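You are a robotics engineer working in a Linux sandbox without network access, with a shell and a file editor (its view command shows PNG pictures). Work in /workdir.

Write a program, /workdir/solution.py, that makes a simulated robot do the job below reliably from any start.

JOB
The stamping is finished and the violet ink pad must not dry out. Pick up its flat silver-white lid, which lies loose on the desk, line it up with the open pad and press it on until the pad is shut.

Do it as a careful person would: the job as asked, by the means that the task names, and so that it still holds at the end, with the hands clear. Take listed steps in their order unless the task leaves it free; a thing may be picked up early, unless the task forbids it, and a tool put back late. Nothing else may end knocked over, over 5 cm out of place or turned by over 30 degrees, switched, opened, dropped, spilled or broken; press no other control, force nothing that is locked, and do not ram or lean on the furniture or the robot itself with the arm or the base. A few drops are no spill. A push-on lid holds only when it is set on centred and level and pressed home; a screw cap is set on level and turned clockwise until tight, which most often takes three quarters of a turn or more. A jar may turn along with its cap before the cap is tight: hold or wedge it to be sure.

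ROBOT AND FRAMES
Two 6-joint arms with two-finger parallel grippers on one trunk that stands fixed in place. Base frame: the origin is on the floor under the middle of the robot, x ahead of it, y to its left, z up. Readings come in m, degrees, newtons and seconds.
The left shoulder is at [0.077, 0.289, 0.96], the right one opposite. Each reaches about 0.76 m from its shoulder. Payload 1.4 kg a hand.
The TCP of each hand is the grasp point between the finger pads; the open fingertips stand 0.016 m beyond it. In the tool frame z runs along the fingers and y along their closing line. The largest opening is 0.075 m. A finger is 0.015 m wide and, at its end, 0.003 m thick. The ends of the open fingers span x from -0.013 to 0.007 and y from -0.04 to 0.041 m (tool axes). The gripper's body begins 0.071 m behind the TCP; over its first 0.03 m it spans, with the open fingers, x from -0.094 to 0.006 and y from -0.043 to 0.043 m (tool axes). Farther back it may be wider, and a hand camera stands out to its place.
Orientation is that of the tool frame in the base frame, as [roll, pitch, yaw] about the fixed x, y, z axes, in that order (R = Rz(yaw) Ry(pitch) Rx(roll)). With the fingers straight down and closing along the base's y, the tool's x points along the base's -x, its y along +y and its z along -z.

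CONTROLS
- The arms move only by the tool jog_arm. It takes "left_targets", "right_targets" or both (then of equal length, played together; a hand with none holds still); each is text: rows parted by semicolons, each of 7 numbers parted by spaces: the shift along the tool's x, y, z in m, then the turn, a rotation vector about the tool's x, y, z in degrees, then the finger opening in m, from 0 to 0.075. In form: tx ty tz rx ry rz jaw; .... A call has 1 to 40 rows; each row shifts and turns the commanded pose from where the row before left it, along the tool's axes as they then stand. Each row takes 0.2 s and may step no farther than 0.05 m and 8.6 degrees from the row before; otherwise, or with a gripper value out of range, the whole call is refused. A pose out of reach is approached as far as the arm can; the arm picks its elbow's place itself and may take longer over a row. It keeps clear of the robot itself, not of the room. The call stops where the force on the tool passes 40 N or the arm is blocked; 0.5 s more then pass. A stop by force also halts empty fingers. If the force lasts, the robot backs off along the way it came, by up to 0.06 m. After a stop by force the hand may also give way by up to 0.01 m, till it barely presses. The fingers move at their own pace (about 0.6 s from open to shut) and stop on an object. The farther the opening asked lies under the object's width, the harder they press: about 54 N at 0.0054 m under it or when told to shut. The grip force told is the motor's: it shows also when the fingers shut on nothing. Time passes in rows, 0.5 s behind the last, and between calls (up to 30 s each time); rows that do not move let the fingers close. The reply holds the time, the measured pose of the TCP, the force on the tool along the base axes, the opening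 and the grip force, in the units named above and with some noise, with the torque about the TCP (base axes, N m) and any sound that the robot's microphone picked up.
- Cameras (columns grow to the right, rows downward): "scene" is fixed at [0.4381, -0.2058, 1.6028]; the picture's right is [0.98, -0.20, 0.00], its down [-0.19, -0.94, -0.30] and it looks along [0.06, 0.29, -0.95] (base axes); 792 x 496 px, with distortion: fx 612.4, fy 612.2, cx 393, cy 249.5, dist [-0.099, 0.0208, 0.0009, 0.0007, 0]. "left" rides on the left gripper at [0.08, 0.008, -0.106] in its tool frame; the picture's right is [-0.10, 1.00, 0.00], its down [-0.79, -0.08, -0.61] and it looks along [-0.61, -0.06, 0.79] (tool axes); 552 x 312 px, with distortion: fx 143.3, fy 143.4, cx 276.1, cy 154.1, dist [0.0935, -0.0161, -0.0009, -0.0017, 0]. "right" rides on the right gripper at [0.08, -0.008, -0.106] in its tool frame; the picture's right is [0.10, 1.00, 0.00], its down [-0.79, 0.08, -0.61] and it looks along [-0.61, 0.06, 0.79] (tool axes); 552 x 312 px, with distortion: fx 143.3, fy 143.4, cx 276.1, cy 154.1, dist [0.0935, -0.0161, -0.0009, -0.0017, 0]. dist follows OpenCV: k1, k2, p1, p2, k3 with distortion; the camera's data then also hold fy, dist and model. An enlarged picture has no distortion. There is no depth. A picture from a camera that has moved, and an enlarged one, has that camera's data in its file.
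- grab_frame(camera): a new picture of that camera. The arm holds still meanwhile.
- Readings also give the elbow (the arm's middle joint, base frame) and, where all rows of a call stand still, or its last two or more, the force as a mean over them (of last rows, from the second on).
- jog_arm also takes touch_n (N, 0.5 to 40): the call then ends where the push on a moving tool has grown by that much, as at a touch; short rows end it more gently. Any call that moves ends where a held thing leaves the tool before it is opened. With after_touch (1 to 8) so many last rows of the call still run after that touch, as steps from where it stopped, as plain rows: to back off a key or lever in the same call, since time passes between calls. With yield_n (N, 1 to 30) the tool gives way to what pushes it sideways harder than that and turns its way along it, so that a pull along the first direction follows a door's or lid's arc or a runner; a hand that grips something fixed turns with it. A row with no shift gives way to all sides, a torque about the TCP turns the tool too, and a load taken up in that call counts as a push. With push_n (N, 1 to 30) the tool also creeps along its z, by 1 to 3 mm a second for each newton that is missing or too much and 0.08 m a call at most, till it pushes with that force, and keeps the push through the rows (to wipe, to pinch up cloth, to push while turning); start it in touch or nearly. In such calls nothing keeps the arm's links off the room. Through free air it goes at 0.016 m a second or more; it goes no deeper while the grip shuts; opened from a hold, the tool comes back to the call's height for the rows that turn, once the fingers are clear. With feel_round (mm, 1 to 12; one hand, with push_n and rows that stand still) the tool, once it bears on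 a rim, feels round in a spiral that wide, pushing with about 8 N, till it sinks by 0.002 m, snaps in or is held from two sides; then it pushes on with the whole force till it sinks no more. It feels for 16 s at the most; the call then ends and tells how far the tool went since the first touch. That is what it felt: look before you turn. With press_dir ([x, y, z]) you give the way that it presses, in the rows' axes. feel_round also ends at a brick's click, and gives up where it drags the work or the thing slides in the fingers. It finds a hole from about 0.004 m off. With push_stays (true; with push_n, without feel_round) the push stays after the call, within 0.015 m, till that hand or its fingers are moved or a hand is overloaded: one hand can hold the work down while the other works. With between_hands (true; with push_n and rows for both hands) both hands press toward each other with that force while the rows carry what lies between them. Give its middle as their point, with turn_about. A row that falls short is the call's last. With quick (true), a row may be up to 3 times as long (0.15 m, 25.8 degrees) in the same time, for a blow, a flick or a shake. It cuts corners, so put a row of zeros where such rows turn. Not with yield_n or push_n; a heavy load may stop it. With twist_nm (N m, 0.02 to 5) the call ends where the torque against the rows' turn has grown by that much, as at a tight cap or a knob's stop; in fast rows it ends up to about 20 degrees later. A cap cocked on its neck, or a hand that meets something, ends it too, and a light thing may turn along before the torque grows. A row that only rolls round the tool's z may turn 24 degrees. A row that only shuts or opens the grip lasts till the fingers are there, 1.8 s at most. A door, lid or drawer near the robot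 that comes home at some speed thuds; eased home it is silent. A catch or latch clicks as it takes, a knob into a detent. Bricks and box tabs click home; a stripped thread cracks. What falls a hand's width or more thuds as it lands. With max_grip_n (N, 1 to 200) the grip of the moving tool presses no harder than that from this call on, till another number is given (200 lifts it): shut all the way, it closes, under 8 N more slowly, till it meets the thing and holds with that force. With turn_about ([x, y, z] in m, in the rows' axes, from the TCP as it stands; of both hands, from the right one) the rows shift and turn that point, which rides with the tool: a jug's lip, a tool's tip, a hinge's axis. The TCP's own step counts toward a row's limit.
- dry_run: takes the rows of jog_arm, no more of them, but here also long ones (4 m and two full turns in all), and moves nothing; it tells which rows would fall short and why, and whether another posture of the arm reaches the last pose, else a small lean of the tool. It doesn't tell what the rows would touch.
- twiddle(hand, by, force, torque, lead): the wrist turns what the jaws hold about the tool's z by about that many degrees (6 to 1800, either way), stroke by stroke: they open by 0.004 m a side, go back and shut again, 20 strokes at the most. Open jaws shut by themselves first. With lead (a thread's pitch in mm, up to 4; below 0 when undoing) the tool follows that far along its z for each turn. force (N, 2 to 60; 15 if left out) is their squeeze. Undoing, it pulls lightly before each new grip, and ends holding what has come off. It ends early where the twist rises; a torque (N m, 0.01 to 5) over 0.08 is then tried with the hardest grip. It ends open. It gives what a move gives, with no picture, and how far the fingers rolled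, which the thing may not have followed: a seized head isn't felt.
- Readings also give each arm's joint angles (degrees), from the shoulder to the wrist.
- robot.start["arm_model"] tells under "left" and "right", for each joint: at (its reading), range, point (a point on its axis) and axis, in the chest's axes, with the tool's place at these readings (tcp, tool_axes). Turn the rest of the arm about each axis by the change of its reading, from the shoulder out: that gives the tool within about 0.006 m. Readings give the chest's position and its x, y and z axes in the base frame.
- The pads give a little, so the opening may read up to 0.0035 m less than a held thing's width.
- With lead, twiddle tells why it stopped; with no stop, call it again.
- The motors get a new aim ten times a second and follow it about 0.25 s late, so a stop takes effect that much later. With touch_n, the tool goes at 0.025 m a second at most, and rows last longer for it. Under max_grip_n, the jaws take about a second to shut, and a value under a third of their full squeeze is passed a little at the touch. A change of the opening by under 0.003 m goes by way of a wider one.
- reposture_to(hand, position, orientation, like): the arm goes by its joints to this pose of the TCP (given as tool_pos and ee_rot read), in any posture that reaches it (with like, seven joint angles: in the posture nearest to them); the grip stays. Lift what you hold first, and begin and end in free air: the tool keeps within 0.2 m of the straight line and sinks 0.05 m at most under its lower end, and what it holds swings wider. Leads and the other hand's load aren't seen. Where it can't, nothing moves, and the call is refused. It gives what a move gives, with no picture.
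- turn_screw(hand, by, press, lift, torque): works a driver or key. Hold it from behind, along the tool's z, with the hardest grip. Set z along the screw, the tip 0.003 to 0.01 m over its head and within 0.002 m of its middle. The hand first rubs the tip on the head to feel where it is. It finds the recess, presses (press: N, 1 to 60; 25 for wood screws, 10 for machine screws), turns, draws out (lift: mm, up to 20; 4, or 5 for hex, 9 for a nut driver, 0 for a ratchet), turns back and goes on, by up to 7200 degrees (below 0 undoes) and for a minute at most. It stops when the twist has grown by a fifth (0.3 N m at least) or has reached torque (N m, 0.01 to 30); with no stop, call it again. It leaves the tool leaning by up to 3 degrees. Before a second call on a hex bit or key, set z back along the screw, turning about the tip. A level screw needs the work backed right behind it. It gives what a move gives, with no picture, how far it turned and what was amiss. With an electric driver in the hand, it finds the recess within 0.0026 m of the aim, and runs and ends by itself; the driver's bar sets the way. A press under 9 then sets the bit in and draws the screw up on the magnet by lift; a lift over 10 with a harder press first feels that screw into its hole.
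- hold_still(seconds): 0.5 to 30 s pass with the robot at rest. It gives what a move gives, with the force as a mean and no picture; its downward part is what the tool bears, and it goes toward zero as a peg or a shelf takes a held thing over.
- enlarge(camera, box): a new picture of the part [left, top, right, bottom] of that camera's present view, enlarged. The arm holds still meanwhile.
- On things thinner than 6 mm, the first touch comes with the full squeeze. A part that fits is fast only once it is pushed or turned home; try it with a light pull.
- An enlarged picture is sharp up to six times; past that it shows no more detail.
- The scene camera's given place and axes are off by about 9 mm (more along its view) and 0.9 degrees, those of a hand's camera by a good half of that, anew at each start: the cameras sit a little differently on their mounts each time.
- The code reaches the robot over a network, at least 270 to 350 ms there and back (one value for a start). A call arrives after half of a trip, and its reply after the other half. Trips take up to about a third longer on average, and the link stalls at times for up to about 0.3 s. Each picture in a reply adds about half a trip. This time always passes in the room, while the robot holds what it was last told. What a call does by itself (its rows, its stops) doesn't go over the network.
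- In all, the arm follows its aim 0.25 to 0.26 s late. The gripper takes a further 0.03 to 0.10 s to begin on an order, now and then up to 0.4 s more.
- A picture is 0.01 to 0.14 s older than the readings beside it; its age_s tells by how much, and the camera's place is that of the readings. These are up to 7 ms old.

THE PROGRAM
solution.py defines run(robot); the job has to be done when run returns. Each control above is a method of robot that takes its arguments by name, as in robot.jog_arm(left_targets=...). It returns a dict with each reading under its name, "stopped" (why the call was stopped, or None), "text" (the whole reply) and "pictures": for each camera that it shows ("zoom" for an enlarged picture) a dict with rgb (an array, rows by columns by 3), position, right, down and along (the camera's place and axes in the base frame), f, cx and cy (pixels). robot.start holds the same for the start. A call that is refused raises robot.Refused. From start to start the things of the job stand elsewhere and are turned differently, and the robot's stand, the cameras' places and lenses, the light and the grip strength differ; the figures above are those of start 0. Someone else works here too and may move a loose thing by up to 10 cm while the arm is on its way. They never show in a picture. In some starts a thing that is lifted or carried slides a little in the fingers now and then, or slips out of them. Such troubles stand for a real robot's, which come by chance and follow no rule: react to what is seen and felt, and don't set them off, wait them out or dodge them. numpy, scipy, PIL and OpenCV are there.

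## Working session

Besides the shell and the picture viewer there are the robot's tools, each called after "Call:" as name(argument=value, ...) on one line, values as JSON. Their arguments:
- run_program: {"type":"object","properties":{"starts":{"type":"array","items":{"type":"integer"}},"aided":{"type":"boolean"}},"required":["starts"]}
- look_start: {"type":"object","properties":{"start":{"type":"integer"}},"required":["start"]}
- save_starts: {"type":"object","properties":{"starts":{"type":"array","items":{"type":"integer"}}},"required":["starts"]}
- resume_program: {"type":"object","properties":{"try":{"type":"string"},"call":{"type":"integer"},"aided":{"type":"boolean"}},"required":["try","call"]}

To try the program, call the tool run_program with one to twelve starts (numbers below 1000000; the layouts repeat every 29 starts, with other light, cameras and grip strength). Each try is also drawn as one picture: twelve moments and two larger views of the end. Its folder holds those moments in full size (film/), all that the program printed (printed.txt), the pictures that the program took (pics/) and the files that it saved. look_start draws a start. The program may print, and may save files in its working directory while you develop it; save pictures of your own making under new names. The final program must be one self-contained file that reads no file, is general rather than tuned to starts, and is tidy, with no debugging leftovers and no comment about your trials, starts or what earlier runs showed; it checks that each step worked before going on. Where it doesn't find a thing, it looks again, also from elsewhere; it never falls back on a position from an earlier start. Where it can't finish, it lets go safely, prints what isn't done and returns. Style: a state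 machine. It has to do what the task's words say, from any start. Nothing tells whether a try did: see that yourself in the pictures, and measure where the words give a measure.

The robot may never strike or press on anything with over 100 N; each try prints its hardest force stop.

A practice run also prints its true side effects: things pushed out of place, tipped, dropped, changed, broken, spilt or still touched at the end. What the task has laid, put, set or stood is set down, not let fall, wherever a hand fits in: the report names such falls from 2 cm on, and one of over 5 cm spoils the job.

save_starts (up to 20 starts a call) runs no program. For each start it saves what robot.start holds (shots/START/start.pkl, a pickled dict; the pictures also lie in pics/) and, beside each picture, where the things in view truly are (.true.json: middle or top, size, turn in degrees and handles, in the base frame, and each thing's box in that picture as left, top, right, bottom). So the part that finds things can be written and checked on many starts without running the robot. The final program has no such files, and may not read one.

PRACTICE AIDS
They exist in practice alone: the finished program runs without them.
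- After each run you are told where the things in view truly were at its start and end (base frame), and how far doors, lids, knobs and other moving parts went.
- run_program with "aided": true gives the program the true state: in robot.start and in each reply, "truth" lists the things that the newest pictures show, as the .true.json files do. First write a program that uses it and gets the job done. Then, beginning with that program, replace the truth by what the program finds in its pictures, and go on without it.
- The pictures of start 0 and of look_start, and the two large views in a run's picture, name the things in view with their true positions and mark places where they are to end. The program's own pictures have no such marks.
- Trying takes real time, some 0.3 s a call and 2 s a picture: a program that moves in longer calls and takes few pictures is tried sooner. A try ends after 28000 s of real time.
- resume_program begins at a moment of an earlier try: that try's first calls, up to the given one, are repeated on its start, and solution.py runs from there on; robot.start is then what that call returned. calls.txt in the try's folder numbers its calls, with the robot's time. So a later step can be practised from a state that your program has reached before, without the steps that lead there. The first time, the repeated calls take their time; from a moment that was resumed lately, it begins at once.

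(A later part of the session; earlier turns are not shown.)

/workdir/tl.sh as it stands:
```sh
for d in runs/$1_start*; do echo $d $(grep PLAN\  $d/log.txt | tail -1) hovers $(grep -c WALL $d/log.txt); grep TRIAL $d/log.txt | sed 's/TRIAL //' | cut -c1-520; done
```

Call:
run_program(starts=[3,21,7,13,23,22,1,2,5,6,8,9], aided=true)

```text
start 3: the program ran to its end; ended at 145 s after 71 calls; force stops 0; side effects: none; picture: runs/030_start3/film.png
truly, at the start (base frame, m): violet ink pad middle [0.377, -0.003, 0.766], turned -90.0 degrees; lid of the violet ink pad middle [0.48, 0.08, 0.766], turned -90.0 degrees; teal smile stamp middle [0.503, -0.123, 0.782], turned -90.0 degrees; cover of the teal stamp middle [0.503, -0.123, 0.763], turned -90.0 degrees; pink wink stamp middle [0.538, -0.115, 0.782], turned -50.0 degrees; cover of the pink stamp middle [0.538, -0.115, 0.763], turned -50.0 degrees; cream heart stamp middle [0.571, -0.109, 0.782], turned -100.0 degrees; half stamped sheet middle [0.523, -0.241, 0.76], its own corners [[0.363, -0.155, 0.76], [0.389, -0.364, 0.76], [0.684, -0.327, 0.76], [0.658, -0.119, 0.761]], 100% lying open; cover of the cream stamp middle [0.571, -0.109, 0.763], turned -100.0 degrees
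truly, at the end (base frame, m): violet ink pad middle [0.381, -0.005, 0.766], turned -91.0 degrees; lid of the violet ink pad middle [0.381, -0.008, 0.77], turned -91.0 degrees; half stamped sheet middle [0.523, -0.241, 0.76], its own corners [[0.363, -0.155, 0.76], [0.389, -0.364, 0.76], [0.684, -0.327, 0.76], [0.658, -0.119, 0.761]], 100% lying open; teal smile stamp middle [0.503, -0.123, 0.782], turned -90.0 degrees; cover of the teal stamp middle [0.503, -0.123, 0.763], turned -90.0 degrees; pink wink stamp middle [0.538, -0.115, 0.782], turned -50.0 degrees
The pad is shut.
SP (shut left t30 a-5 h1 s0.46) approach <the pad has been moved> recover SP (shut left t30 a-5 h1 s0.46) AG CAS <snap> release withdraw t=145

start 21: the program ran to its end; ended at 128 s after 64 calls; force stops 0; side effects: none; picture: runs/030_start21/film.png
truly, at the start (base frame, m): violet ink pad middle [0.554, -0.016, 0.766], turned -76.0 degrees; lid of the violet ink pad middle [0.53, 0.08, 0.766], turned -90.0 degrees; teal smile stamp middle [0.553, -0.123, 0.782], turned -90.0 degrees; pink wink stamp middle [0.588, -0.115, 0.782], turned -50.0 degrees; half stamped sheet middle [0.573, -0.241, 0.76], its own corners [[0.413, -0.155, 0.76], [0.439, -0.364, 0.76], [0.734, -0.327, 0.76], [0.708, -0.119, 0.761]], 100% lying open; cream heart stamp middle [0.621, -0.109, 0.782], turned -100.0 degrees
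truly, at the end (base frame, m): violet ink pad middle [0.559, -0.017, 0.766], turned -76.0 degrees; teal smile stamp middle [0.553, -0.123, 0.782], turned -90.0 degrees; half stamped sheet middle [0.573, -0.241, 0.76], its own corners [[0.413, -0.155, 0.76], [0.439, -0.364, 0.76], [0.734, -0.327, 0.76], [0.708, -0.119, 0.761]], 100% lying open
The pad is shut.
SP (shut right t42 a-30 h14 s0.21) approach plan (shut left t42 a-18 h13 s0.27) AG CAS <snap> release withdraw t=128

start 7: the program ran to its end; ended at 106 s after 52 calls; force stops 0; side effects: none; picture: runs/030_start7/film.png
truly, at the start (base frame, m): violet ink pad middle [0.418, -0.048, 0.766], turned 28.0 degrees; teal smile stamp middle [0.503, -0.123, 0.782], turned -90.0 degrees; pink wink stamp middle [0.538, -0.115, 0.782], turned -50.0 degrees; lid of the violet ink pad middle [0.48, 0.08, 0.766], turned -90.0 degrees; cream heart stamp middle [0.571, -0.109, 0.782], turned -100.0 degrees; half stamped sheet middle [0.523, -0.241, 0.76], its own corners [[0.363, -0.155, 0.76], [0.389, -0.364, 0.76], [0.684, -0.327, 0.76], [0.658, -0.119, 0.761]], 100% lying open
truly, at the end (base frame, m): violet ink pad middle [0.419, -0.049, 0.766], turned 28.0 degrees; lid of the violet ink pad middle [0.421, -0.048, 0.77], turned -152.0 degrees; half stamped sheet middle [0.523, -0.241, 0.76], its own corners [[0.363, -0.155, 0.76], [0.389, -0.364, 0.76], [0.684, -0.327, 0.76], [0.658, -0.119, 0.761]], 100% lying open; teal smile stamp middle [0.503, -0.123, 0.782], turned -90.0 degrees; cover of the teal stamp middle [0.503, -0.123, 0.763], turned -90.0 degrees; pink wink stamp middle [0.538, -0.115, 0.782], turned -50.0 degrees; cover of the pink stamp middle [0.538,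 -0.115, 0.763], turned -50.0 degrees
The pad is shut.
SP (shut left t30 a-5 h-62 s0.44) AG CAS <snap> release withdraw t=106

start 13: the program ran to its end; ended at 106 s after 53 calls; force stops 0; side effects: none; picture: runs/030_start13/film.png
truly, at the start (base frame, m): violet ink pad middle [0.473, -0.007, 0.766], turned -167.0 degrees; lid of the violet ink pad middle [0.53, 0.13, 0.766], turned -90.0 degrees; teal smile stamp middle [0.553, -0.073, 0.782], turned -90.0 degrees; cover of the teal stamp middle [0.553, -0.073, 0.763], turned -90.0 degrees; pink wink stamp middle [0.588, -0.065, 0.782], turned -50.0 degrees; cover of the pink stamp middle [0.588, -0.065, 0.763], turned -50.0 degrees; half stamped sheet middle [0.573, -0.191, 0.76], its own corners [[0.413, -0.105, 0.76], [0.439, -0.314, 0.76], [0.734, -0.277, 0.76], [0.708, -0.069, 0.761]], 100% lying open; cream heart stamp middle [0.621, -0.059, 0.782], turned -100.0 degrees; cover of the cream stamp middle [0.621, -0.059, 0.763], turned -100.0 degrees
truly, at the end (base frame, m): violet ink pad middle [0.476, -0.01, 0.766], turned -166.0 degrees; lid of the violet ink pad middle [0.473, -0.011, 0.77], turned -166.0 degrees
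The pad is shut.
SP (shut left t30 a-5 h-77 s0.44) AG CAS <snap> release withdraw t=106

start 23: the program ran to its end; ended at 120 s after 57 calls; force stops 0; side effects: none; picture: runs/030_start23/film.png
truly, at the start (base frame, m): violet ink pad middle [0.431, -0.07, 0.766], turned -173.0 degrees; lid of the violet ink pad middle [0.53, 0.03, 0.766], turned -90.0 degrees; teal smile stamp middle [0.553, -0.173, 0.782], turned -90.0 degrees; cover of the teal stamp middle [0.553, -0.173, 0.763], turned -90.0 degrees; pink wink stamp middle [0.588, -0.165, 0.782], turned -50.0 degrees; cover of the pink stamp middle [0.588, -0.165, 0.763], turned -50.0 degrees; half stamped sheet middle [0.573, -0.291, 0.76], its own corners [[0.413, -0.205, 0.76], [0.439, -0.414, 0.76], [0.734, -0.377, 0.76], [0.708, -0.169, 0.761]], 100% lying open; cream heart stamp middle [0.621, -0.159, 0.782], turned -100.0 degrees; cover of the cream stamp middle [0.621, -0.159, 0.763], turned -100.0 degrees
truly, at the end (base frame, m): violet ink pad middle [0.432, -0.071, 0.766], turned -172.0 degrees; lid of the violet ink pad middle [0.43, -0.072, 0.77], turned -172.0 degrees; teal smile stamp middle [0.553, -0.173, 0.782], turned -90.0 degrees; cover of the teal stamp middle [0.553, -0.173, 0.763], turned -90.0 degrees; half stamped sheet middle [0.573, -0.291, 0.76], its own corners [[0.413, -0.205, 0.76], [0.439, -0.414, 0.76], [0.734, -0.377, 0.76], [0.708, -0.169, 0.761]], 100% lying open
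The pad is shut.
SP (shut left t33 a-5 h-83 s0.41) AG CAS <snap> release withdraw t=119

start 22: the program ran to its end; ended at 169 s after 82 calls; force stops 0; side effects: none; picture: runs/030_start22/film.png
truly, at the start (base frame, m): violet ink pad middle [0.572, -0.029, 0.766], turned 100.0 degrees; lid of the violet ink pad middle [0.58, 0.08, 0.766], turned -90.0 degrees; teal smile stamp middle [0.603, -0.123, 0.782], turned -90.0 degrees; cover of the teal stamp middle [0.603, -0.123, 0.763], turned -90.0 degrees; pink wink stamp middle [0.638, -0.115, 0.782], turned -50.0 degrees; cover of the pink stamp middle [0.638, -0.115, 0.763], turned -50.0 degrees; half stamped sheet middle [0.623, -0.241, 0.76], its own corners [[0.463, -0.155, 0.76], [0.489, -0.364, 0.76], [0.784, -0.327, 0.76], [0.758, -0.119, 0.761]], 100% lying open; cream heart stamp middle [0.671, -0.109, 0.782], turned -100.0 degrees; cover of the cream stamp middle [0.671, -0.109, 0.763], turned -100.0 degrees
truly, at the end (base frame, m): violet ink pad middle [0.575, -0.028, 0.766], turned 99.0 degrees
The pad is shut.
SP (relay left t36 a-5 h0 s0.42) AG put_back SP (shut left t42 a-30 h10 s0.14) AG CAS <snap> release withdraw t=169

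start 1: the program ran to its end; ended at 109 s after 54 calls; force stops 0; side effects: none; picture: runs/030_start1/film.png
truly, at the start (base frame, m): violet ink pad middle [0.412, -0.052, 0.766], turned -120.0 degrees; lid of the violet ink pad middle [0.48, 0.08, 0.766], turned -90.0 degrees; teal smile stamp middle [0.503, -0.123, 0.782], turned -90.0 degrees; cover of the teal stamp middle [0.503, -0.123, 0.763], turned -90.0 degrees; pink wink stamp middle [0.538, -0.115, 0.782], turned -50.0 degrees; cover of the pink stamp middle [0.538, -0.115, 0.763], turned -50.0 degrees; cream heart stamp middle [0.571, -0.109, 0.782], turned -100.0 degrees; half stamped sheet middle [0.523, -0.241, 0.76], its own corners [[0.363, -0.155, 0.76], [0.389, -0.364, 0.76], [0.684, -0.327, 0.76], [0.658, -0.119, 0.761]], 100% lying open; cover of the cream stamp middle [0.571, -0.109, 0.763], turned -100.0 degrees
truly, at the end (base frame, m): violet ink pad middle [0.415, -0.053, 0.766], turned -121.0 degrees; lid of the violet ink pad middle [0.414, -0.056, 0.77], turned -121.0 degrees; half stamped sheet middle [0.523, -0.241, 0.76], its own corners [[0.363, -0.155, 0.76], [0.389, -0.364, 0.76], [0.684, -0.327, 0.76], [0.658, -0.119, 0.761]], 100% lying open; teal smile stamp middle [0.503, -0.123, 0.782], turned -90.0 degrees; cover of the teal stamp middle [0.503, -0.123, 0.763], turned -90.0 degrees; pink wink stamp middle [0.538, -0.115, 0.782], turned -50.0 degrees; cover of the pink stamp middle [0.538, -0.115, 0.763], turned -50.0 degrees
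The pad is shut.
SP (shut left t30 a-5 h-30 s0.45) AG CAS <snap> release withdraw t=109

start 2: the program ran to its end; ended at 109 s after 53 calls; force stops 0; side effects: none; picture: runs/030_start2/film.png
truly, at the start (base frame, m): violet ink pad middle [0.493, -0.014, 0.766], turned 87.0 degrees; lid of the violet ink pad middle [0.48, 0.08, 0.766], turned -90.0 degrees; teal smile stamp middle [0.503, -0.123, 0.782], turned -90.0 degrees; cover of the teal stamp middle [0.503, -0.123, 0.763], turned -90.0 degrees; pink wink stamp middle [0.538, -0.115, 0.782], turned -50.0 degrees; cover of the pink stamp middle [0.538, -0.115, 0.763], turned -50.0 degrees; half stamped sheet middle [0.523, -0.241, 0.76], its own corners [[0.363, -0.155, 0.76], [0.389, -0.364, 0.76], [0.684, -0.327, 0.76], [0.658, -0.119, 0.761]], 100% lying open; cream heart stamp middle [0.571, -0.109, 0.782], turned -100.0 degrees; cover of the cream stamp middle [0.571, -0.109, 0.763], turned -100.0 degrees
truly, at the end (base frame, m): violet ink pad middle [0.496, -0.016, 0.766], turned 87.0 degrees; half stamped sheet middle [0.523, -0.241, 0.76], its own corners [[0.363, -0.155, 0.76], [0.389, -0.364, 0.76], [0.684, -0.327, 0.76], [0.658, -0.119, 0.761]], 100% lying open; teal smile stamp middle [0.503, -0.123, 0.782], turned -90.0 degrees; cover of the teal stamp middle [0.503, -0.123, 0.763], turned -90.0 degrees; pink wink stamp middle [0.538, -0.115, 0.782], turned -50.0 degrees; cover of the pink stamp middle [0.538, -0.115, 0.763], turned -50.0 degrees
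The pad is shut.
SP (shut left t33 a-5 h-2 s0.44) AG CAS <snap> release withdraw t=109

start 5: the program ran to its end; ended at 114 s after 57 calls; force stops 0; side effects: none; picture: runs/030_start5/film.png
truly, at the start (base frame, m): violet ink pad middle [0.607, -0.078, 0.766], turned 94.0 degrees; teal smile stamp middle [0.553, -0.173, 0.782], turned -90.0 degrees; lid of the violet ink pad middle [0.53, 0.03, 0.766], turned -90.0 degrees; cover of the teal stamp middle [0.553, -0.173, 0.763], turned -90.0 degrees; pink wink stamp middle [0.588, -0.165, 0.782], turned -50.0 degrees; cover of the pink stamp middle [0.588, -0.165, 0.763], turned -50.0 degrees; cream heart stamp middle [0.621, -0.159, 0.782], turned -100.0 degrees; half stamped sheet middle [0.573, -0.291, 0.76], its own corners [[0.413, -0.205, 0.76], [0.439, -0.414, 0.76], [0.734, -0.377, 0.76], [0.708, -0.169, 0.761]], 100% lying open
truly, at the end (base frame, m): violet ink pad middle [0.609, -0.077, 0.766], turned 95.0 degrees; teal smile stamp middle [0.553, -0.173, 0.782], turned -90.0 degrees; cover of the teal stamp middle [0.553, -0.173, 0.763], turned -90.0 degrees; half stamped sheet middle [0.573, -0.291, 0.76], its own corners [[0.413, -0.205, 0.76], [0.439, -0.414, 0.76], [0.734, -0.377, 0.76], [0.708, -0.169, 0.761]], 100% lying open
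The pad is shut.
SP (shut right t33 a-5 h5 s0.44) AG CAS <snap> release withdraw t=114

start 6: the program ran to its end; ended at 123 s after 61 calls; force stops 0; side effects: none; picture: runs/030_start6/film.png
truly, at the start (base frame, m): violet ink pad middle [0.57, -0.017, 0.766], turned -105.0 degrees; teal smile stamp middle [0.553, -0.123, 0.782], turned -90.0 degrees; cover of the teal stamp middle [0.553, -0.123, 0.763], turned -90.0 degrees; lid of the violet ink pad middle [0.53, 0.08, 0.766], turned -90.0 degrees; pink wink stamp middle [0.588, -0.115, 0.782], turned -50.0 degrees; half stamped sheet middle [0.573, -0.241, 0.76], its own corners [[0.413, -0.155, 0.76], [0.439, -0.364, 0.76], [0.734, -0.327, 0.76], [0.708, -0.119, 0.761]], 100% lying open; cover of the pink stamp middle [0.588, -0.115, 0.763], turned -50.0 degrees; cream heart stamp middle [0.621, -0.109, 0.782], turned -100.0 degrees
truly, at the end (base frame, m): violet ink pad middle [0.574, -0.018, 0.766], turned -105.0 degrees; half stamped sheet middle [0.573, -0.241, 0.76], its own corners [[0.413, -0.155, 0.76], [0.439, -0.364, 0.76], [0.734, -0.327, 0.76], [0.708, -0.119, 0.761]], 100% lying open; teal smile stamp middle [0.553, -0.123, 0.782], turned -90.0 degrees
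The pad is shut.
SP (shut left t42 a-5 h-15 s0.37) AG CAS <snap> release withdraw t=122

start 8: the program ran to its end; ended at 105 s after 52 calls; force stops 0; side effects: none; picture: runs/030_start8/film.png
truly, at the start (base frame, m): violet ink pad middle [0.413, -0.049, 0.766], turned 60.0 degrees; lid of the violet ink pad middle [0.48, 0.08, 0.766], turned -90.0 degrees; teal smile stamp middle [0.503, -0.123, 0.782], turned -90.0 degrees; cover of the teal stamp middle [0.503, -0.123, 0.763], turned -90.0 degrees; pink wink stamp middle [0.538, -0.115, 0.782], turned -50.0 degrees; cover of the pink stamp middle [0.538, -0.115, 0.763], turned -50.0 degrees; cream heart stamp middle [0.571, -0.109, 0.782], turned -100.0 degrees; half stamped sheet middle [0.523, -0.241, 0.76], its own corners [[0.363, -0.155, 0.76], [0.389, -0.364, 0.76], [0.684, -0.327, 0.76], [0.658, -0.119, 0.761]], 100% lying open; cover of the cream stamp middle [0.571, -0.109, 0.763], turned -100.0 degrees
truly, at the end (base frame, m): violet ink pad middle [0.416, -0.052, 0.766], turned 60.0 degrees; lid of the violet ink pad middle [0.417, -0.05, 0.77], turned -120.0 degrees; half stamped sheet middle [0.523, -0.241, 0.76], its own corners [[0.363, -0.155, 0.76], [0.389, -0.364, 0.76], [0.684, -0.327, 0.76], [0.658, -0.119, 0.761]], 100% lying open; teal smile stamp middle [0.503, -0.123, 0.782], turned -90.0 degrees; cover of the teal stamp middle [0.503, -0.123, 0.763], turned -90.0 degrees; pink wink stamp middle [0.538, -0.115, 0.782], turned -50.0 degrees; cover of the pink stamp middle [0.538, -0.115, 0.763], turned -50.0 degrees
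The pad is shut.
SP (shut left t30 a-5 h-30 s0.45) AG CAS <snap> release withdraw t=105

start 9: the program ran to its end; ended at 105 s after 53 calls; force stops 0; side effects: none; picture: runs/030_start9/film.png
truly, at the start (base frame, m): violet ink pad middle [0.491, 0.008, 0.766], turned 49.0 degrees; lid of the violet ink pad middle [0.53, 0.13, 0.766], turned -90.0 degrees; teal smile stamp middle [0.553, -0.073, 0.782], turned -90.0 degrees; cover of the teal stamp middle [0.553, -0.073, 0.763], turned -90.0 degrees; pink wink stamp middle [0.588, -0.065, 0.782], turned -50.0 degrees; cover of the pink stamp middle [0.588, -0.065, 0.763], turned -50.0 degrees; half stamped sheet middle [0.573, -0.191, 0.76], its own corners [[0.413, -0.105, 0.76], [0.439, -0.314, 0.76], [0.734, -0.277, 0.76], [0.708, -0.069, 0.761]], 100% lying open; cream heart stamp middle [0.621, -0.059, 0.782], turned -100.0 degrees; cover of the cream stamp middle [0.621, -0.059, 0.763], turned -100.0 degrees
truly, at the end (base frame, m): violet ink pad middle [0.498, 0.005, 0.766], turned 49.0 degrees; lid of the violet ink pad middle [0.499, 0.007, 0.77], turned -131.0 degrees
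The pad is shut.
SP (shut left t30 a-5 h-42 s0.45) AG CAS <snap> release withdraw t=104
```

```bash
cd /workdir; sh tl.sh 030 | sed 's/| push[^|]*//' | cut -c1-360; grep -l "moved\|slid\|slip" runs/0[12]*/printed.txt | head; python3 - <<'EOF'
# which earlier runs had the pad or lid displaced by more than 4 cm without the robot
import glob,re,numpy as np
for d in sorted(glob.glob('/workdir/runs/0*_start*')):
    try: L=open(d+'/log.txt').read()
    except: continue
    p=[np.array(m,float) for m in re.findall(r'vio\((-?\d+) (-?\d+) ',L)]
    j=[np.linalg.norm(a-b) for a,b in zip(p,p[1:])]
    if j and max(j)>40: print(d[14:],'pad jump %.0f'%max(j))
EOF
```

```text
runs/030_start1 PLAN shut left t30 a-5 h-30 s0.45 hovers 5
tip7.4 | hov[-8.1 0.6 17.6 0.0 -2.2 0.1] T[-8.9 1.8 19.0 2.0] F2 p0 | land[2.7 -1.0 7.7 -2.6] T[-1.2 0.4 8.0 3.0] F3 p2 | lev[4.8 -1.9 6.7 -1.2] T[-1.3 0.5 7.0 2.0] F3 p5 | SNAP[4.3 -1.4 3.8 -0.9] T[0.7 -0.8 4.0 0.0] F0 p3
runs/030_start13 PLAN shut left t30 a-5 h-77 s0.44 hovers 5
tip6.8 | hov[-6.5 0.1 18.3 -0.1 -2.7 0.1] T[-6.5 0.7 18.0 3.0] F1 p0 | land[0.4 1.4 5.9 -2.9] T[-0.4 0.4 6.0 3.0] F2 p2 | lev[3.6 3.5 5.2 -1.3] T[0.5 0.1 5.0 1.0] F3 p6 | SNAP[2.9 4.5 3.8 -0.4] T[0.5 0.1 4.0 0.0] F3 p6
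runs/030_start2 PLAN shut left t33 a-5 h-2 s0.44 hovers 5
tip7.4 | hov[-6.6 0.1 17.8 0.1 -2.5 0.1] T[-7.1 0.3 18.0 3.0] F1 p0 | land[1.3 -0.1 5.9 -2.7] T[-0.2 0.7 6.0 3.0] F1 p1 | lev[4.5 -2.1 4.9 -0.9] T[0.9 -0.3 5.0 1.0] F2 p4 | SNAP[4.0 -1.1 3.4 -0.5] T[-0.1 -0.3 4.0 0.0] F2 p4
runs/030_start21 PLAN shut left t42 a-18 h13 s0.27 hovers 5
tip8.6 | hov[-7.9 0.4 16.2 0.4 -2.5 0.2] T[-8.7 0.4 16.0 2.0] F0 p0 | land[1.3 -1.0 5.8 -2.7] T[0.2 -0.9 6.0 3.0] F2 p1 | lev[4.2 -3.1 5.1 -0.6] T[0.5 0.1 5.0 1.0] F1 p5 | SNAP[4.4 -2.5 3.8 -0.3] T[-0.5 0.4 4.0 0.0] F1 p5
runs/030_start22 PLAN shut left t42 a-30 h10 s0.14 hovers 5
tip8.0 | hov[-7.1 0.6 16.4 -0.0 -2.5 -0.1] T[-7.7 0.1 17.0 2.0] F-0 p0 | land[0.7 -0.5 5.4 -2.6] T[0.5 0.7 6.0 2.0] F2 p0 | lev[3.2 -2.0 4.5 -0.7] T[0.3 -0.3 5.0 1.0] F1 p3 | SNAP[3.2 -1.9 3.4 -0.4] T[-0.7 -0.2 4.0 0.0] F3 p4
runs/030_start23 PLAN shut left t33 a-5 h-83 s0.41 hovers 7
tip8.9 | hov[-6.9 0.4 17.4 0.1 -2.5 -0.2] T[-9.3 0.4 19.0 2.0] F1 p0 | land[0.6 0.7 4.7 -2.7] T[-3.5 -1.3 7.0 2.0] F1 p1 | lev[3.6 2.6 4.1 -0.9] T[-0.2 0.3 5.0 1.0] F2 p1 | SNAP[3.7 2.2 2.6 -0.6] T[0.7 0.2 4.0 0.0] F2 p1
runs/030_start3 PLAN shut left t30 a-5 h1 s0.46 hovers 6
tip8.5 | hov[-7.3 -0.7 18.7 0.1 -2.6 0.1] T[-9.0 0.3 19.0 3.0] F2 p0 | land[0.1 -0.3 4.5 -2.5] T[0.0 0.3 6.0 3.0] F3 p1 | lev[4.8 -3.2 3.5 -1.0] T[0.1 -0.7 5.0 1.0] F2 p4 | SNAP[4.8 -2.8 2.9 -0.4] T[0.1 -0.7 4.0 0.0] F2 p4
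runs/030_start5 PLAN shut right t33 a-5 h5 s0.44 hovers 5
tip7.2 | hov[-6.9 -0.1 18.2 0.1 -2.5 -0.0] T[-7.8 0.3 19.0 2.0] F1 p0 | land[2.3 0.8 5.2 -2.8] T[0.1 -0.3 6.0 3.0] F2 p1 | lev[2.9 1.4 4.7 -1.2] T[-0.7 0.8 5.0 1.0] F1 p2 | SNAP[2.8 1.1 4.1 -0.9] T[0.2 -0.3 4.0 1.0] F3 p1
runs/030_start6 PLAN shut left t42 a-5 h-15 s0.37 hovers 9
tip8.4 | hov[-7.4 0.0 16.9 0.2 -2.3 0.1] T[-9.0 0.9 18.0 2.0] F1 p0 | land[1.3 -0.4 5.4 -2.5] T[-0.4 0.1 6.0 2.0] F1 p1 | lev[5.3 -1.4 5.0 -1.2] T[0.5 0.4 6.0 1.0] F0 p4 | SNAP[5.0 -1.5 3.4 -0.7] T[-0.4 0.1 4.0 0.0] F2 p4
runs/030_start7 PLAN shut left t30 a-5 h-62 s0.44 hovers 5
tip7.6 | hov[-7.9 -0.1 17.0 0.1 -2.6 0.3] T[-9.4 -0.7 18.0 2.0] F0 p0 | land[1.8 1.5 5.4 -2.9] T[0.1 -0.1 6.0 3.0] F2 p0 | lev[3.3 1.7 5.1 -1.4] T[0.5 0.8 5.0 1.0] F1 p1 | SNAP[2.7 1.9 3.6 -0.8] T[0.1 -0.1 4.0 0.0] F2 p1
runs/030_start8 PLAN shut left t30 a-5 h-30 s0.45 hovers 5
tip8.4 | hov[-8.7 -0.1 17.2 -0.0 -2.2 0.0] T[-9.1 -0.6 17.0 2.0] F1 p0 | land[1.6 -0.4 5.6 -2.5] T[-0.1 -0.1 6.0 3.0] F2 p2 | lev[3.8 -1.2 4.9 -1.2] T[0.7 0.4 6.0 1.0] F2 p4 | SNAP[3.5 -1.1 3.1 -0.6] T[0.7 0.4 4.0 0.0] F2 p4
runs/030_start9 PLAN shut left t30 a-5 h-42 s0.45 hovers 5
tip7.8 | hov[-7.6 0.5 16.2 0.1 -2.3 0.1] T[-7.0 -0.4 16.0 2.0] F1 p0 | land[0.7 1.0 6.0 -2.5] T[0.2 0.5 6.0 2.0] F2 p2 | lev[6.1 -0.0 4.6 -1.1] T[-0.6 -0.1 5.0 1.0] F1 p8 | SNAP[5.3 1.6 3.5 -0.6] T[-0.6 -0.1 4.0 0.0] F1 p8
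012_start39 pad jump 52
012_start8 pad jump 43
017_start4 pad jump 92
018_start12 pad jump 74
```

```bash
cd /workdir && grep -l "not in the hand\|left the tool\|leaves\|thud" runs/*/log.txt runs/*/printed.txt 2>/dev/null | head -20; grep -h "STOPPED\|HEARD" runs/*/log.txt | sed 's/[0-9.]\+/N/g' | sort | uniq -c | sort -rn | head -20; for r in 017_start4 018_start12 012_start8 012_start39; do echo == $r; grep -n "vio(" runs/$r/log.txt | sed 's/\[[^]]*\]//g' | awk '{k=$0; sub(/.*vio/,"vio",k); if(k!=p) print; p=k}' | cut -c1-120 | head; done
```

```text
runs/016_start22/log.txt
runs/016_start22/printed.txt
     77    HEARD jog_arm snap
     14    STOPPED stopped in row N (right hand): the force on the tool passed its limit at N N (the readings are from after the stop); the commanded pose is now the measured one
      1    STOPPED stopped in row N (right hand): the arm was blocked; the commanded pose is now the measured one
      1    STOPPED stopped in row N (left hand): the held thing left the tool; the commanded pose is now the measured one
== 017_start4
2:   1 lid  s0.86 n217  vio(540 -70 766 y248 t0) lid(480 30 766 y0 t0)
11:   5 lid  s0.85 n241 tip  vio(631 -60 766 y246 t0) lid(480 30 766 y0 t0)
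21:   12 lid  s0.85 n217 tip  vio(631 -60 766 y246 t0) lid(467 26 766 y1 t0)
32:   18 lid  s0.71 n218 tip  vio(631 -60 766 y246 t0) lid(467 26 766 y2 t0)
== 018_start12
2:   1 lid  s0.85 n242  vio(541 -10 766 y-17 t0) lid(480 80 766 y0 t0)
11:   5 lid  s0.74 n242 tip  vio(471 -35 766 y-18 t0) lid(480 80 766 y0 t0)
36:   20 lid  s0.73 n242 tip  vio(476 -39 766 y-19 t0) lid(475 -41 770 y-19 t0)
== 012_start8
2:   1 lid  s0.87 n241  vio(413 -49 766 y150 t0) lid(480 80 766 y0 t0)
18:   12 pad  s0.70 n103 WALL  F vio(413 -49 766 y150 t0) lid(433 20 790 y-27 t2)
21:   13 pad  s0.68 n116 WALL  F vio(413 -49 766 y150 t0) lid(420 -26 796 y-29 t4)
23:   14 pad  s0.73 n38 WALL  F vio(413 -49 766 y150 t0) lid(406 -49 785 y-29 t4)
25:   15 pad  s0.71 n39 WALL  F vio(413 -49 766 y150 t0) lid(408 -48 786 y-29 t4)
28:   16 pad  s0.62 n4 WALL  F vio(414 -51 766 y150 t0) lid(409 -49 777 y-29 t4)
30:   17 pad  s0.24 n31 WALL  F vio(420 -55 766 y150 t0) lid(416 -54 777 y-30 t5)
35:   18 lid  s0.87 n241 tip  vio(419 -55 766 y150 t0) lid(472 85 766 y1 t0)
50:   28 pad  s0.67 n112 WALL  F vio(419 -55 766 y150 t0) lid(442 14 799 y-28 t1)
53:   29 pad  s0.68 n111 WALL  F vio(419 -55 766 y150 t0) lid(424 -32 793 y-29 t5)
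== 012_start39
2:   1 lid  s0.88 n266  vio(535 -32 766 y5 t0) lid(480 80 766 y0 t0)
17:   11 pad  s0.87 n106 WALL  F vio(535 -32 766 y5 t0) lid(528 8 789 y4 t1)
20:   12 pad  s0.77 n134 WALL  F vio(535 -32 766 y5 t0) lid(527 -3 796 y5 t4)
22:   13 pad  s0.82 n36 WALL  F vio(535 -32 766 y5 t0) lid(529 -35 785 y5 t3)
24:   14 pad  s0.94 n26 WALL  F vio(535 -32 766 y5 t0) lid(529 -34 785 y6 t3)
27:   15 pad  s0.91 n1 WALL  F vio(535 -31 766 y5 t0) lid(530 -34 774 y6 t3)
29:   16 pad  s0.09 n27 WALL  F vio(541 -29 766 y5 t0) lid(536 -32 773 y6 t4)
34:   17 lid  s0.88 n266 tip  vio(535 -33 766 y5 t0) lid(478 75 766 y-1 t0)
49:   27 pad  s0.88 n105 WALL  F vio(535 -33 766 y5 t0) lid(527 6 789 y4 t2)
52:   28 pad  s0.77 n137 WALL  F vio(535 -33 766 y5 t0) lid(526 -4 798 y5 t3)
```

```bash
cd /workdir && cat src/g_job.py
```

```text
# ---------------------------------------------------------------- the job

DESK = level((0.52, 0.0, 0.76), 0)      # where to search; the cameras measure the true height
PARKS = {"left": level((0.19, 0.26, 0.98), -10 * DEG), "right": level((0.19, -0.28, 0.98), 5 * DEG)}
LOOKOUTS = {"left": level((0.47, 0.08, 0.87), -20 * DEG), "right": level((0.47, -0.08, 0.89), 20 * DEG)}
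# The lid comes down a slope, a little short and with its near end low. Its near wall passes the pad's
# end and is pushed against it. Then the lid is levelled, and its far wall drops over the other end.
SLOPE = np.array([0.5, 0, -1])
PITCH = 2.5 * DEG
LANDING = np.array([-1.5, 0, 4.5]) * MM     # where the near wall is when the lid meets the pad
SEAT = LANDING + SLOPE * 3.5 * MM
HOVER = inclined(*LANDING - SLOPE * 11 * MM, PITCH)
ROCKING = np.array([0, 1.5, 2.5, 2.5, 1, 0, -1.5, -3, -3, -1.5]) * DEG
PRESSES = [(15, [0]), (18, ROCKING), (24, [0])]     # newtons, and the angles to rock by
MOST_VISITS = 14


class Job:
    """The state machine. Each state is a method that gives the next one.

    lid and pad are the parts' poses as last seen, with x pointing the way the hand faces them.
    """

    def __init__(self, robot):
        self.robot = robot
        self.arms = [Arm(robot, side) for side in PARKS]
        self.overhead = Camera(robot, "scene")
        self.bias = np.eye(4)           # from what the overhead camera tells to what the hand's camera finds
        self.lid = self.pad = self.home = self.clutter = None
        self.pad_way = None             # where the pad's own x points: its tray is off its middle
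        self.chosen = self.errand = None        # the plan, and what it is for: "fetch", "relay" or "shut"
        self.held = None                # the lid's pose in the tool frame, while the hand holds it
        self.aside = 0.0                # how far to one side the lid hovers, against a drift on the way down
        self.sighted = {}               # where the empty hand's camera last found each part
        self.fetched = False
        self.visits = Counter()

    def run(self):
        state = self.survey
        while state:
            self.visits[state.__name__] += 1
            if self.visits[state.__name__] > MOST_VISITS:
                state = self.withdraw
            try:
                state = state()
            except (Upset, self.robot.Refused):
                state = self.recover if state != self.withdraw else None
        print("The pad is shut." if self.arm.snapped else "Not done: the lid could not be pressed home on the pad.")

    # states

    def survey(self):
        """Find both parts from overhead, else with the hands' cameras, and see what else stands about."""
        self.park()
        lid = search(self.overhead.look, LID, DESK, 0.28)
        pad = search(past(self.overhead.look, lid and lid.pose), PAD, DESK, 0.28)
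        picture = self.overhead.look()
        for arm in self.arms:
            if lid is None or pad is None:
                self.arm = arm
                arm.swing(LOOKOUTS[arm.side] @ leaning(15 * DEG))
                arm.calibrate()
                lid = lid or search(arm.look, LID, DESK, 0.28)
                pad = pad or search(past(arm.look, lid and lid.pose), PAD, DESK, 0.28)
                self.park()
        if pad:
            self.pad, self.pad_way = self.on_desk(pad.pose), pad.way
        if lid is None or self.pad is None:
            return self.survey
        self.lid = self.on_desk(lid.pose)
        self.home = self.lid if self.home is None else self.home
        picture.pose = self.bias @ picture.pose
        picture.cover(LID, self.lid, 9)
        picture.cover(PAD, self.pad, 9)
        self.clutter = picture.clutter(self.bias @ DESK, 0.28)
        return self.plan

    def plan(self):
        """Choose the arm and the grip. A far pad has to come closer first, a far lid to go from arm to arm."""
        at_lid, direct, at_pad = (choose_plan(self.arms, *places, self.clutter)
                                  for places in ((self.lid, self.lid), (self.lid, self.pad), (self.pad, self.pad)))
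        if at_pad.score < POOR and not self.fetched:
            self.errand, self.chosen = "fetch", choose_fetch(self.arms, self.pad, self.pad_way, self.clutter)
            self.pad = self.chosen.start
        else:
            relay = direct.score < min(POOR, at_pad.score - 0.1) and self.visits["put_back"] < 3
            self.errand, self.chosen = ("relay", at_lid) if relay else ("shut", direct)
            self.lid, self.pad = self.chosen.start, facing(self.pad, self.chosen.end[:3, 0])
        if self.chosen.score < HOPELESS:
            return self.withdraw
        if self.chosen.arm is not self.arm:
            self.park([self.arm])
        self.arm = self.chosen.arm
        return self.approach

    def approach(self):
        """Find the errand's first part with the hand's camera. That tells what the overhead one is off by.

        The pad comes before the lid: only an empty hand sees enough of it to tell how it seems to be tilted.
        """
        part, place = (LID, self.lid) if self.errand == "relay" else (PAD, self.pad)
        found = self.sight(part, place)
        error = shift(*(found - place)[:3, 3])
        self.bias, self.clutter = error @ self.bias, apply(error, self.clutter)
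        self.lid, self.pad = (found, error @ self.pad) if part is LID else (error @ self.lid, found)
        if self.chosen.score < GOOD and self.visits["approach"] == 1:
            return self.plan
        if self.errand == "shut":
            self.lid = self.sight(LID, self.lid)
        return self.fetch if self.errand == "fetch" else self.grasp

    def fetch(self):
        """Take the pad by its near end and slide it a little closer, raising the camera on the way."""
        arm, plan = self.arm, self.chosen
        arm.opening = WIDE
        self.pad = self.straddle(PAD, self.pad)
        arm.set_fingers(0.0, max_grip_n=20)
        if arm.gap > 0.055:
            self.fetched = True
            end = self.pad @ inverse(plan.start) @ plan.end
            arm.move(rocked(end @ inverse(self.pad) @ arm.tool, 6 * DEG), pace=0.004)
            self.pad, self.pad_way = end, (end @ inverse(self.pad))[:3, :3] @ self.pad_way
        arm.set_fingers(WIDE)
        arm.rise(0.04)
        return self.survey

    def grasp(self):
        """Grip the lid by its long sides, see that it sits well in the fingers, and lift it."""
        arm = self.arm
        arm.opening = 0.071
        self.lid = self.straddle(LID, self.lid)
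        arm.set_fingers(0.0, max_grip_n=55)
        self.held = inverse(arm.tool) @ self.lid
        self.watch_lid()
        if not self.well_held():
            self.let_go()
            return self.grasp
        arm.rise(0.03)
        self.watch_lid()
        return self.put_back if self.errand == "relay" else self.carry

    def carry(self):
        """Hold the lid over the pad and find the pad under it. If it isn't there, look from the sides."""
        if not self.well_held() or self.arm.room(self.pad @ inverse(self.held)) < 3 * DEG:
            return self.put_back
        views = choose_views(self.arm, self.pad, inverse(self.held), self.clutter)
        for view in views:
            self.fly(self.pad @ view)
            self.watch_lid()
            pad = search(past(self.arm.look, self.lid), PAD, self.pad, 0.18, self.pad_way)
            if pad:
                moved = distance(pad.pose, self.pad) > 0.03
                self.pad, self.pad_way = facing(pad.pose, self.pad[:3, 0]), pad.way
                if moved:
                    suits = worth(self.arm, self.pad, inverse(self.held), self.clutter) > 0
                    return self.carry if suits else self.put_back
                self.fly(self.pad @ views[0])
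                return self.align
        return self.put_back

    def align(self):
        """Measure the pad from close by, then hover low over it until the lid is in line."""
        for height in (0.035, 0.027, 0.027):
            pad = self.hover(shift(z=height), spread(8 * MM, 8 * MM, 0.6 * DEG, 2 * DEG))
            if pad is None:
                return self.carry
            self.pad = pad
        place = shift(y=self.aside) @ HOVER
        for _ in range(10):
            pad = self.hover(place, spread(0.8 * MM, 0.8 * MM, 0.3 * DEG, 0.5 * DEG))
            if pad is None or not self.well_held():
                return self.carry
            if (abs(offset(pad @ place, self.lid)) < np.array([2.0, 0.7, 3.0, 0.7, 0.6, 0.7]) * ROW_UNITS).all():
                break
        self.pad = pad
        return self.seat

    def seat(self):
        """Slide the lid into its place and press until it snaps home."""
        arm = self.arm
        x, _, z = (inverse(self.pad @ shift(-END)) @ self.lid @ shift(-END))[:3, 3]
        back = inverse(self.pad @ inclined(x, 0, z, PITCH)) @ arm.aim
        arm.move(*(self.pad @ inclined(*place, PITCH) @ back for place in (LANDING, SEAT)), pace=0.002)
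        drift = offset(self.pad, arm.tool @ self.held)[1]
        self.aside = 0.0 if self.aside else np.clip(-0.4 * drift, -1.5 * MM, 1.5 * MM)
        self.mark("land")
        for _ in range(3):
            if offset(self.pad, arm.tool @ self.held)[0] < 1.5 * MM:
                arm.move(shift(*self.pad[:3, 0] * 2.5 * MM) @ arm.aim, pace=0.002)
        self.mark("push")
        wall = self.held @ shift(-END)
        arm.move(arm.aim @ wall @ pose(turn([0, PITCH, 0]), (-2.5 * MM, 0, 0)) @ inverse(wall), pace=0.001)
        for force, rocking in PRESSES:
            if offset(self.pad, arm.tool @ self.held)[2] < SHUT + 6 * MM:
                arm.press(-self.pad[:3, 2], force, rocking)
            if arm.snapped:
                return self.release
        arm.rise(0.025)
        self.watch_lid()
        return self.carry

    def release(self):
        """Let go, and see that the lid stays down and level on the pad."""
        self.let_go()
        picture = self.watch_lid(PAD.corners(self.pad))
        picture.cover(LID, self.lid, 2)
        pad = picture.locate(PAD, self.lid @ shift(z=-SHUT), spread(3 * MM, 3 * MM, 2 * DEG, DEG), self.pad_way)
        way = offset(pad.pose, self.lid)
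        if pad.support > 0.6 and (way[2] > SHUT + 4 * MM or np.hypot(*way[3:5]) > 4 * DEG):
            self.arm.snapped = False
            return self.survey
        return self.withdraw

    def put_back(self):
        """Lay the lid on the desk again, clear of the pad, to begin afresh."""
        self.lay_down()
        return self.survey

    def recover(self):
        """After something unforeseen: draw back, and begin afresh."""
        if self.arm.snapped:
            return self.withdraw
        if not self.holding():
            self.held = None
            self.arm.set_fingers(WIDE)
        self.arm.rise(0.02)
        return self.put_back if self.holding() else self.survey

    def withdraw(self):
        """Leave the lid on the pad if that is shut, else on the desk, and take the hands away."""
        if self.holding() and self.arm.snapped:
            self.let_go()
        elif self.holding():
            self.lay_down()
        self.park()

    # steps that the states share

    def on_desk(self, place):
        """A pose from overhead, slid along the line of sight until it lies flat on the desk."""
        eye = self.overhead.lens.pose[:3, 3]
        ray = place[:3, 3] - eye
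        return self.bias @ level(eye + ray * (DESK[2, 3] - eye[2]) / ray[2], heading_of(place))

    def holding(self):
        return self.held is not None and 0.054 < self.arm.gap < 0.064

    def well_held(self):
        """Whether the lid sits in the fingers as planned, near enough to set it on."""
        miss = offset(self.chosen.grip @ TIP, inverse(self.held) @ TIP)
        x, _, z = (inverse(self.held) @ TIP)[:3, 3]
        return 6 * MM < z < 10.3 * MM and -38 * MM < x < 5 * MM and np.linalg.norm(miss[3:]) < 8 * DEG

    def park(self, arms=None):
        for arm in arms or self.arms:
            arm.opening = WIDE
            rise = DESK[2, 3] + 0.13 - arm.aim[2, 3]
            if rise > 0:
                arm.move(arm.above(arm.aim, rise))
            arm.swing(PARKS[arm.side] @ leaning(0))

    def sight(self, part, place):
        """Look at a part from above and behind where the hand will work on it, else from higher up. Gives its pose.

        Far from its place, it may have been moved since the survey. So such a finding counts only if it repeats.
        """
        arm, view = self.arm, place @ shift(-0.025) @ self.chosen.grip
        arm.swing(arm.above(view, 0.11))
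        for height, rocking in ((0.065, 0), (0.1, 12 * DEG), (0.14, 24 * DEG)):
            arm.move(arm.above(rocked(view, rocking), height))
            if not arm.calibrated:
                arm.calibrate()
            fit = search(arm.look, part, place, 0.12, self.pad_way if part is PAD else None, support=0.58)
            if fit and arm.calibrated:
                known, self.sighted[part] = (place, self.sighted.get(part, place)), fit.pose
                if min(distance(fit.pose, other) for other in known) > 0.035:
                    raise Upset(f"the {part.name} has been moved")
                return self.watch(part, facing(fit.pose, place[:3, 0]))[0]
        self.bias = np.eye(4)
        raise Upset(f"the {part.name} is not in sight")

    def straddle(self, part, place):
        """Come down step by step with a finger on each long side of a part. Gives its pose as last seen."""
        arm, grip = self.arm, self.chosen.grip
        for height in (0.05, 0.025, 0.002, 0, 0, 0, 0):
            arm.settle(arm.above(place @ grip, height))
            place, _ = self.watch(part, place)
            miss = (inverse(place) @ arm.tool @ TIP - grip @ TIP)[:3, 3]
            if (abs(miss) < np.array([3, 3, 1]) * MM).all():
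                break
        return place

    def fly(self, place):
        """Carry the lid to a place: low, so that it could not fall far, unless something stands in the way."""
        arm = self.arm
        end = arm.drawn_in(place @ inverse(self.held), EASY_ELBOW, 0.02)
        start = shift(z=max(end[2, 3] - arm.aim[2, 3], 0)) @ arm.aim
        way = [start @ step(offset(start, end) * share) for share in np.linspace(0, 1, 9)]
        if any(crowding(self.clutter, tool @ self.held, 0.11, 0.08) == 1 for tool in way[1:-1]):
            arm.move(*(shift(z=0.022) @ tool for tool in (start, end)), end, pace=0.015)
        else:
            arm.move(start, end, pace=0.015)

    def hover(self, place, doubt):
        """Hold the lid at a place in the pad's frame and measure both. Gives the pad's pose, if it is still there."""
        self.arm.settle(self.pad @ place @ inverse(self.held), self.pad[:3, :3] @ SLOPE)
        picture = self.watch_lid(PAD.corners(self.pad))
        picture.cover(LID, self.lid, 2)
        fit = picture.locate(PAD, self.pad, doubt, self.pad_way)
        return fit.pose if fit.support > 0.35 or fit.count < 8 else None

    def lay_down(self):
        grip = inverse(self.held)
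        hands = [(self.arm, grip), choose_plan(self.arms, self.pad, self.pad, self.clutter)[:2]]
        place = choose_spot(hands, self.home, self.pad, self.clutter)
        self.fly(shift(z=0.035) @ place)
        self.arm.move(shift(z=-0.008) @ place @ grip, pace=0.004)
        self.let_go()

    def let_go(self):
        """Open the fingers without leaning on anything, and rise."""
        arm = self.arm
        self.lid, self.held = arm.tool @ self.held, None
        arm.set_fingers(WIDE)
        arm.rise(0.04)

    def watch(self, part, guess, others=()):
        """Measure a part anew, in a picture that also shows these other points. Gives its pose and the picture."""
        picture = self.arm.look([*part.corners(guess), *others])
        for doubt in (1, 9):
            fit = picture.locate(part, guess, spread(3 * MM, 3 * MM, 2 * DEG, DEG) * doubt,
                                 self.pad_way if part is PAD else None)
            if fit.support > 0.55:
                return fit.pose, picture
        raise Upset(f"the {part.name} is not where it was")

    def watch_lid(self, others=()):
        """Measure the lid anew, held or lying. Gives the picture."""
        arm = self.arm
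        if self.held is not None:
            if not self.holding():
                raise Upset("the lid is not in the hand")
            self.lid = arm.tool @ self.held
        self.lid, picture = self.watch(LID, self.lid, others)
        self.held = None if self.held is None else inverse(arm.tool) @ self.lid
        return picture


def run(robot):
    Job(robot).run()
```

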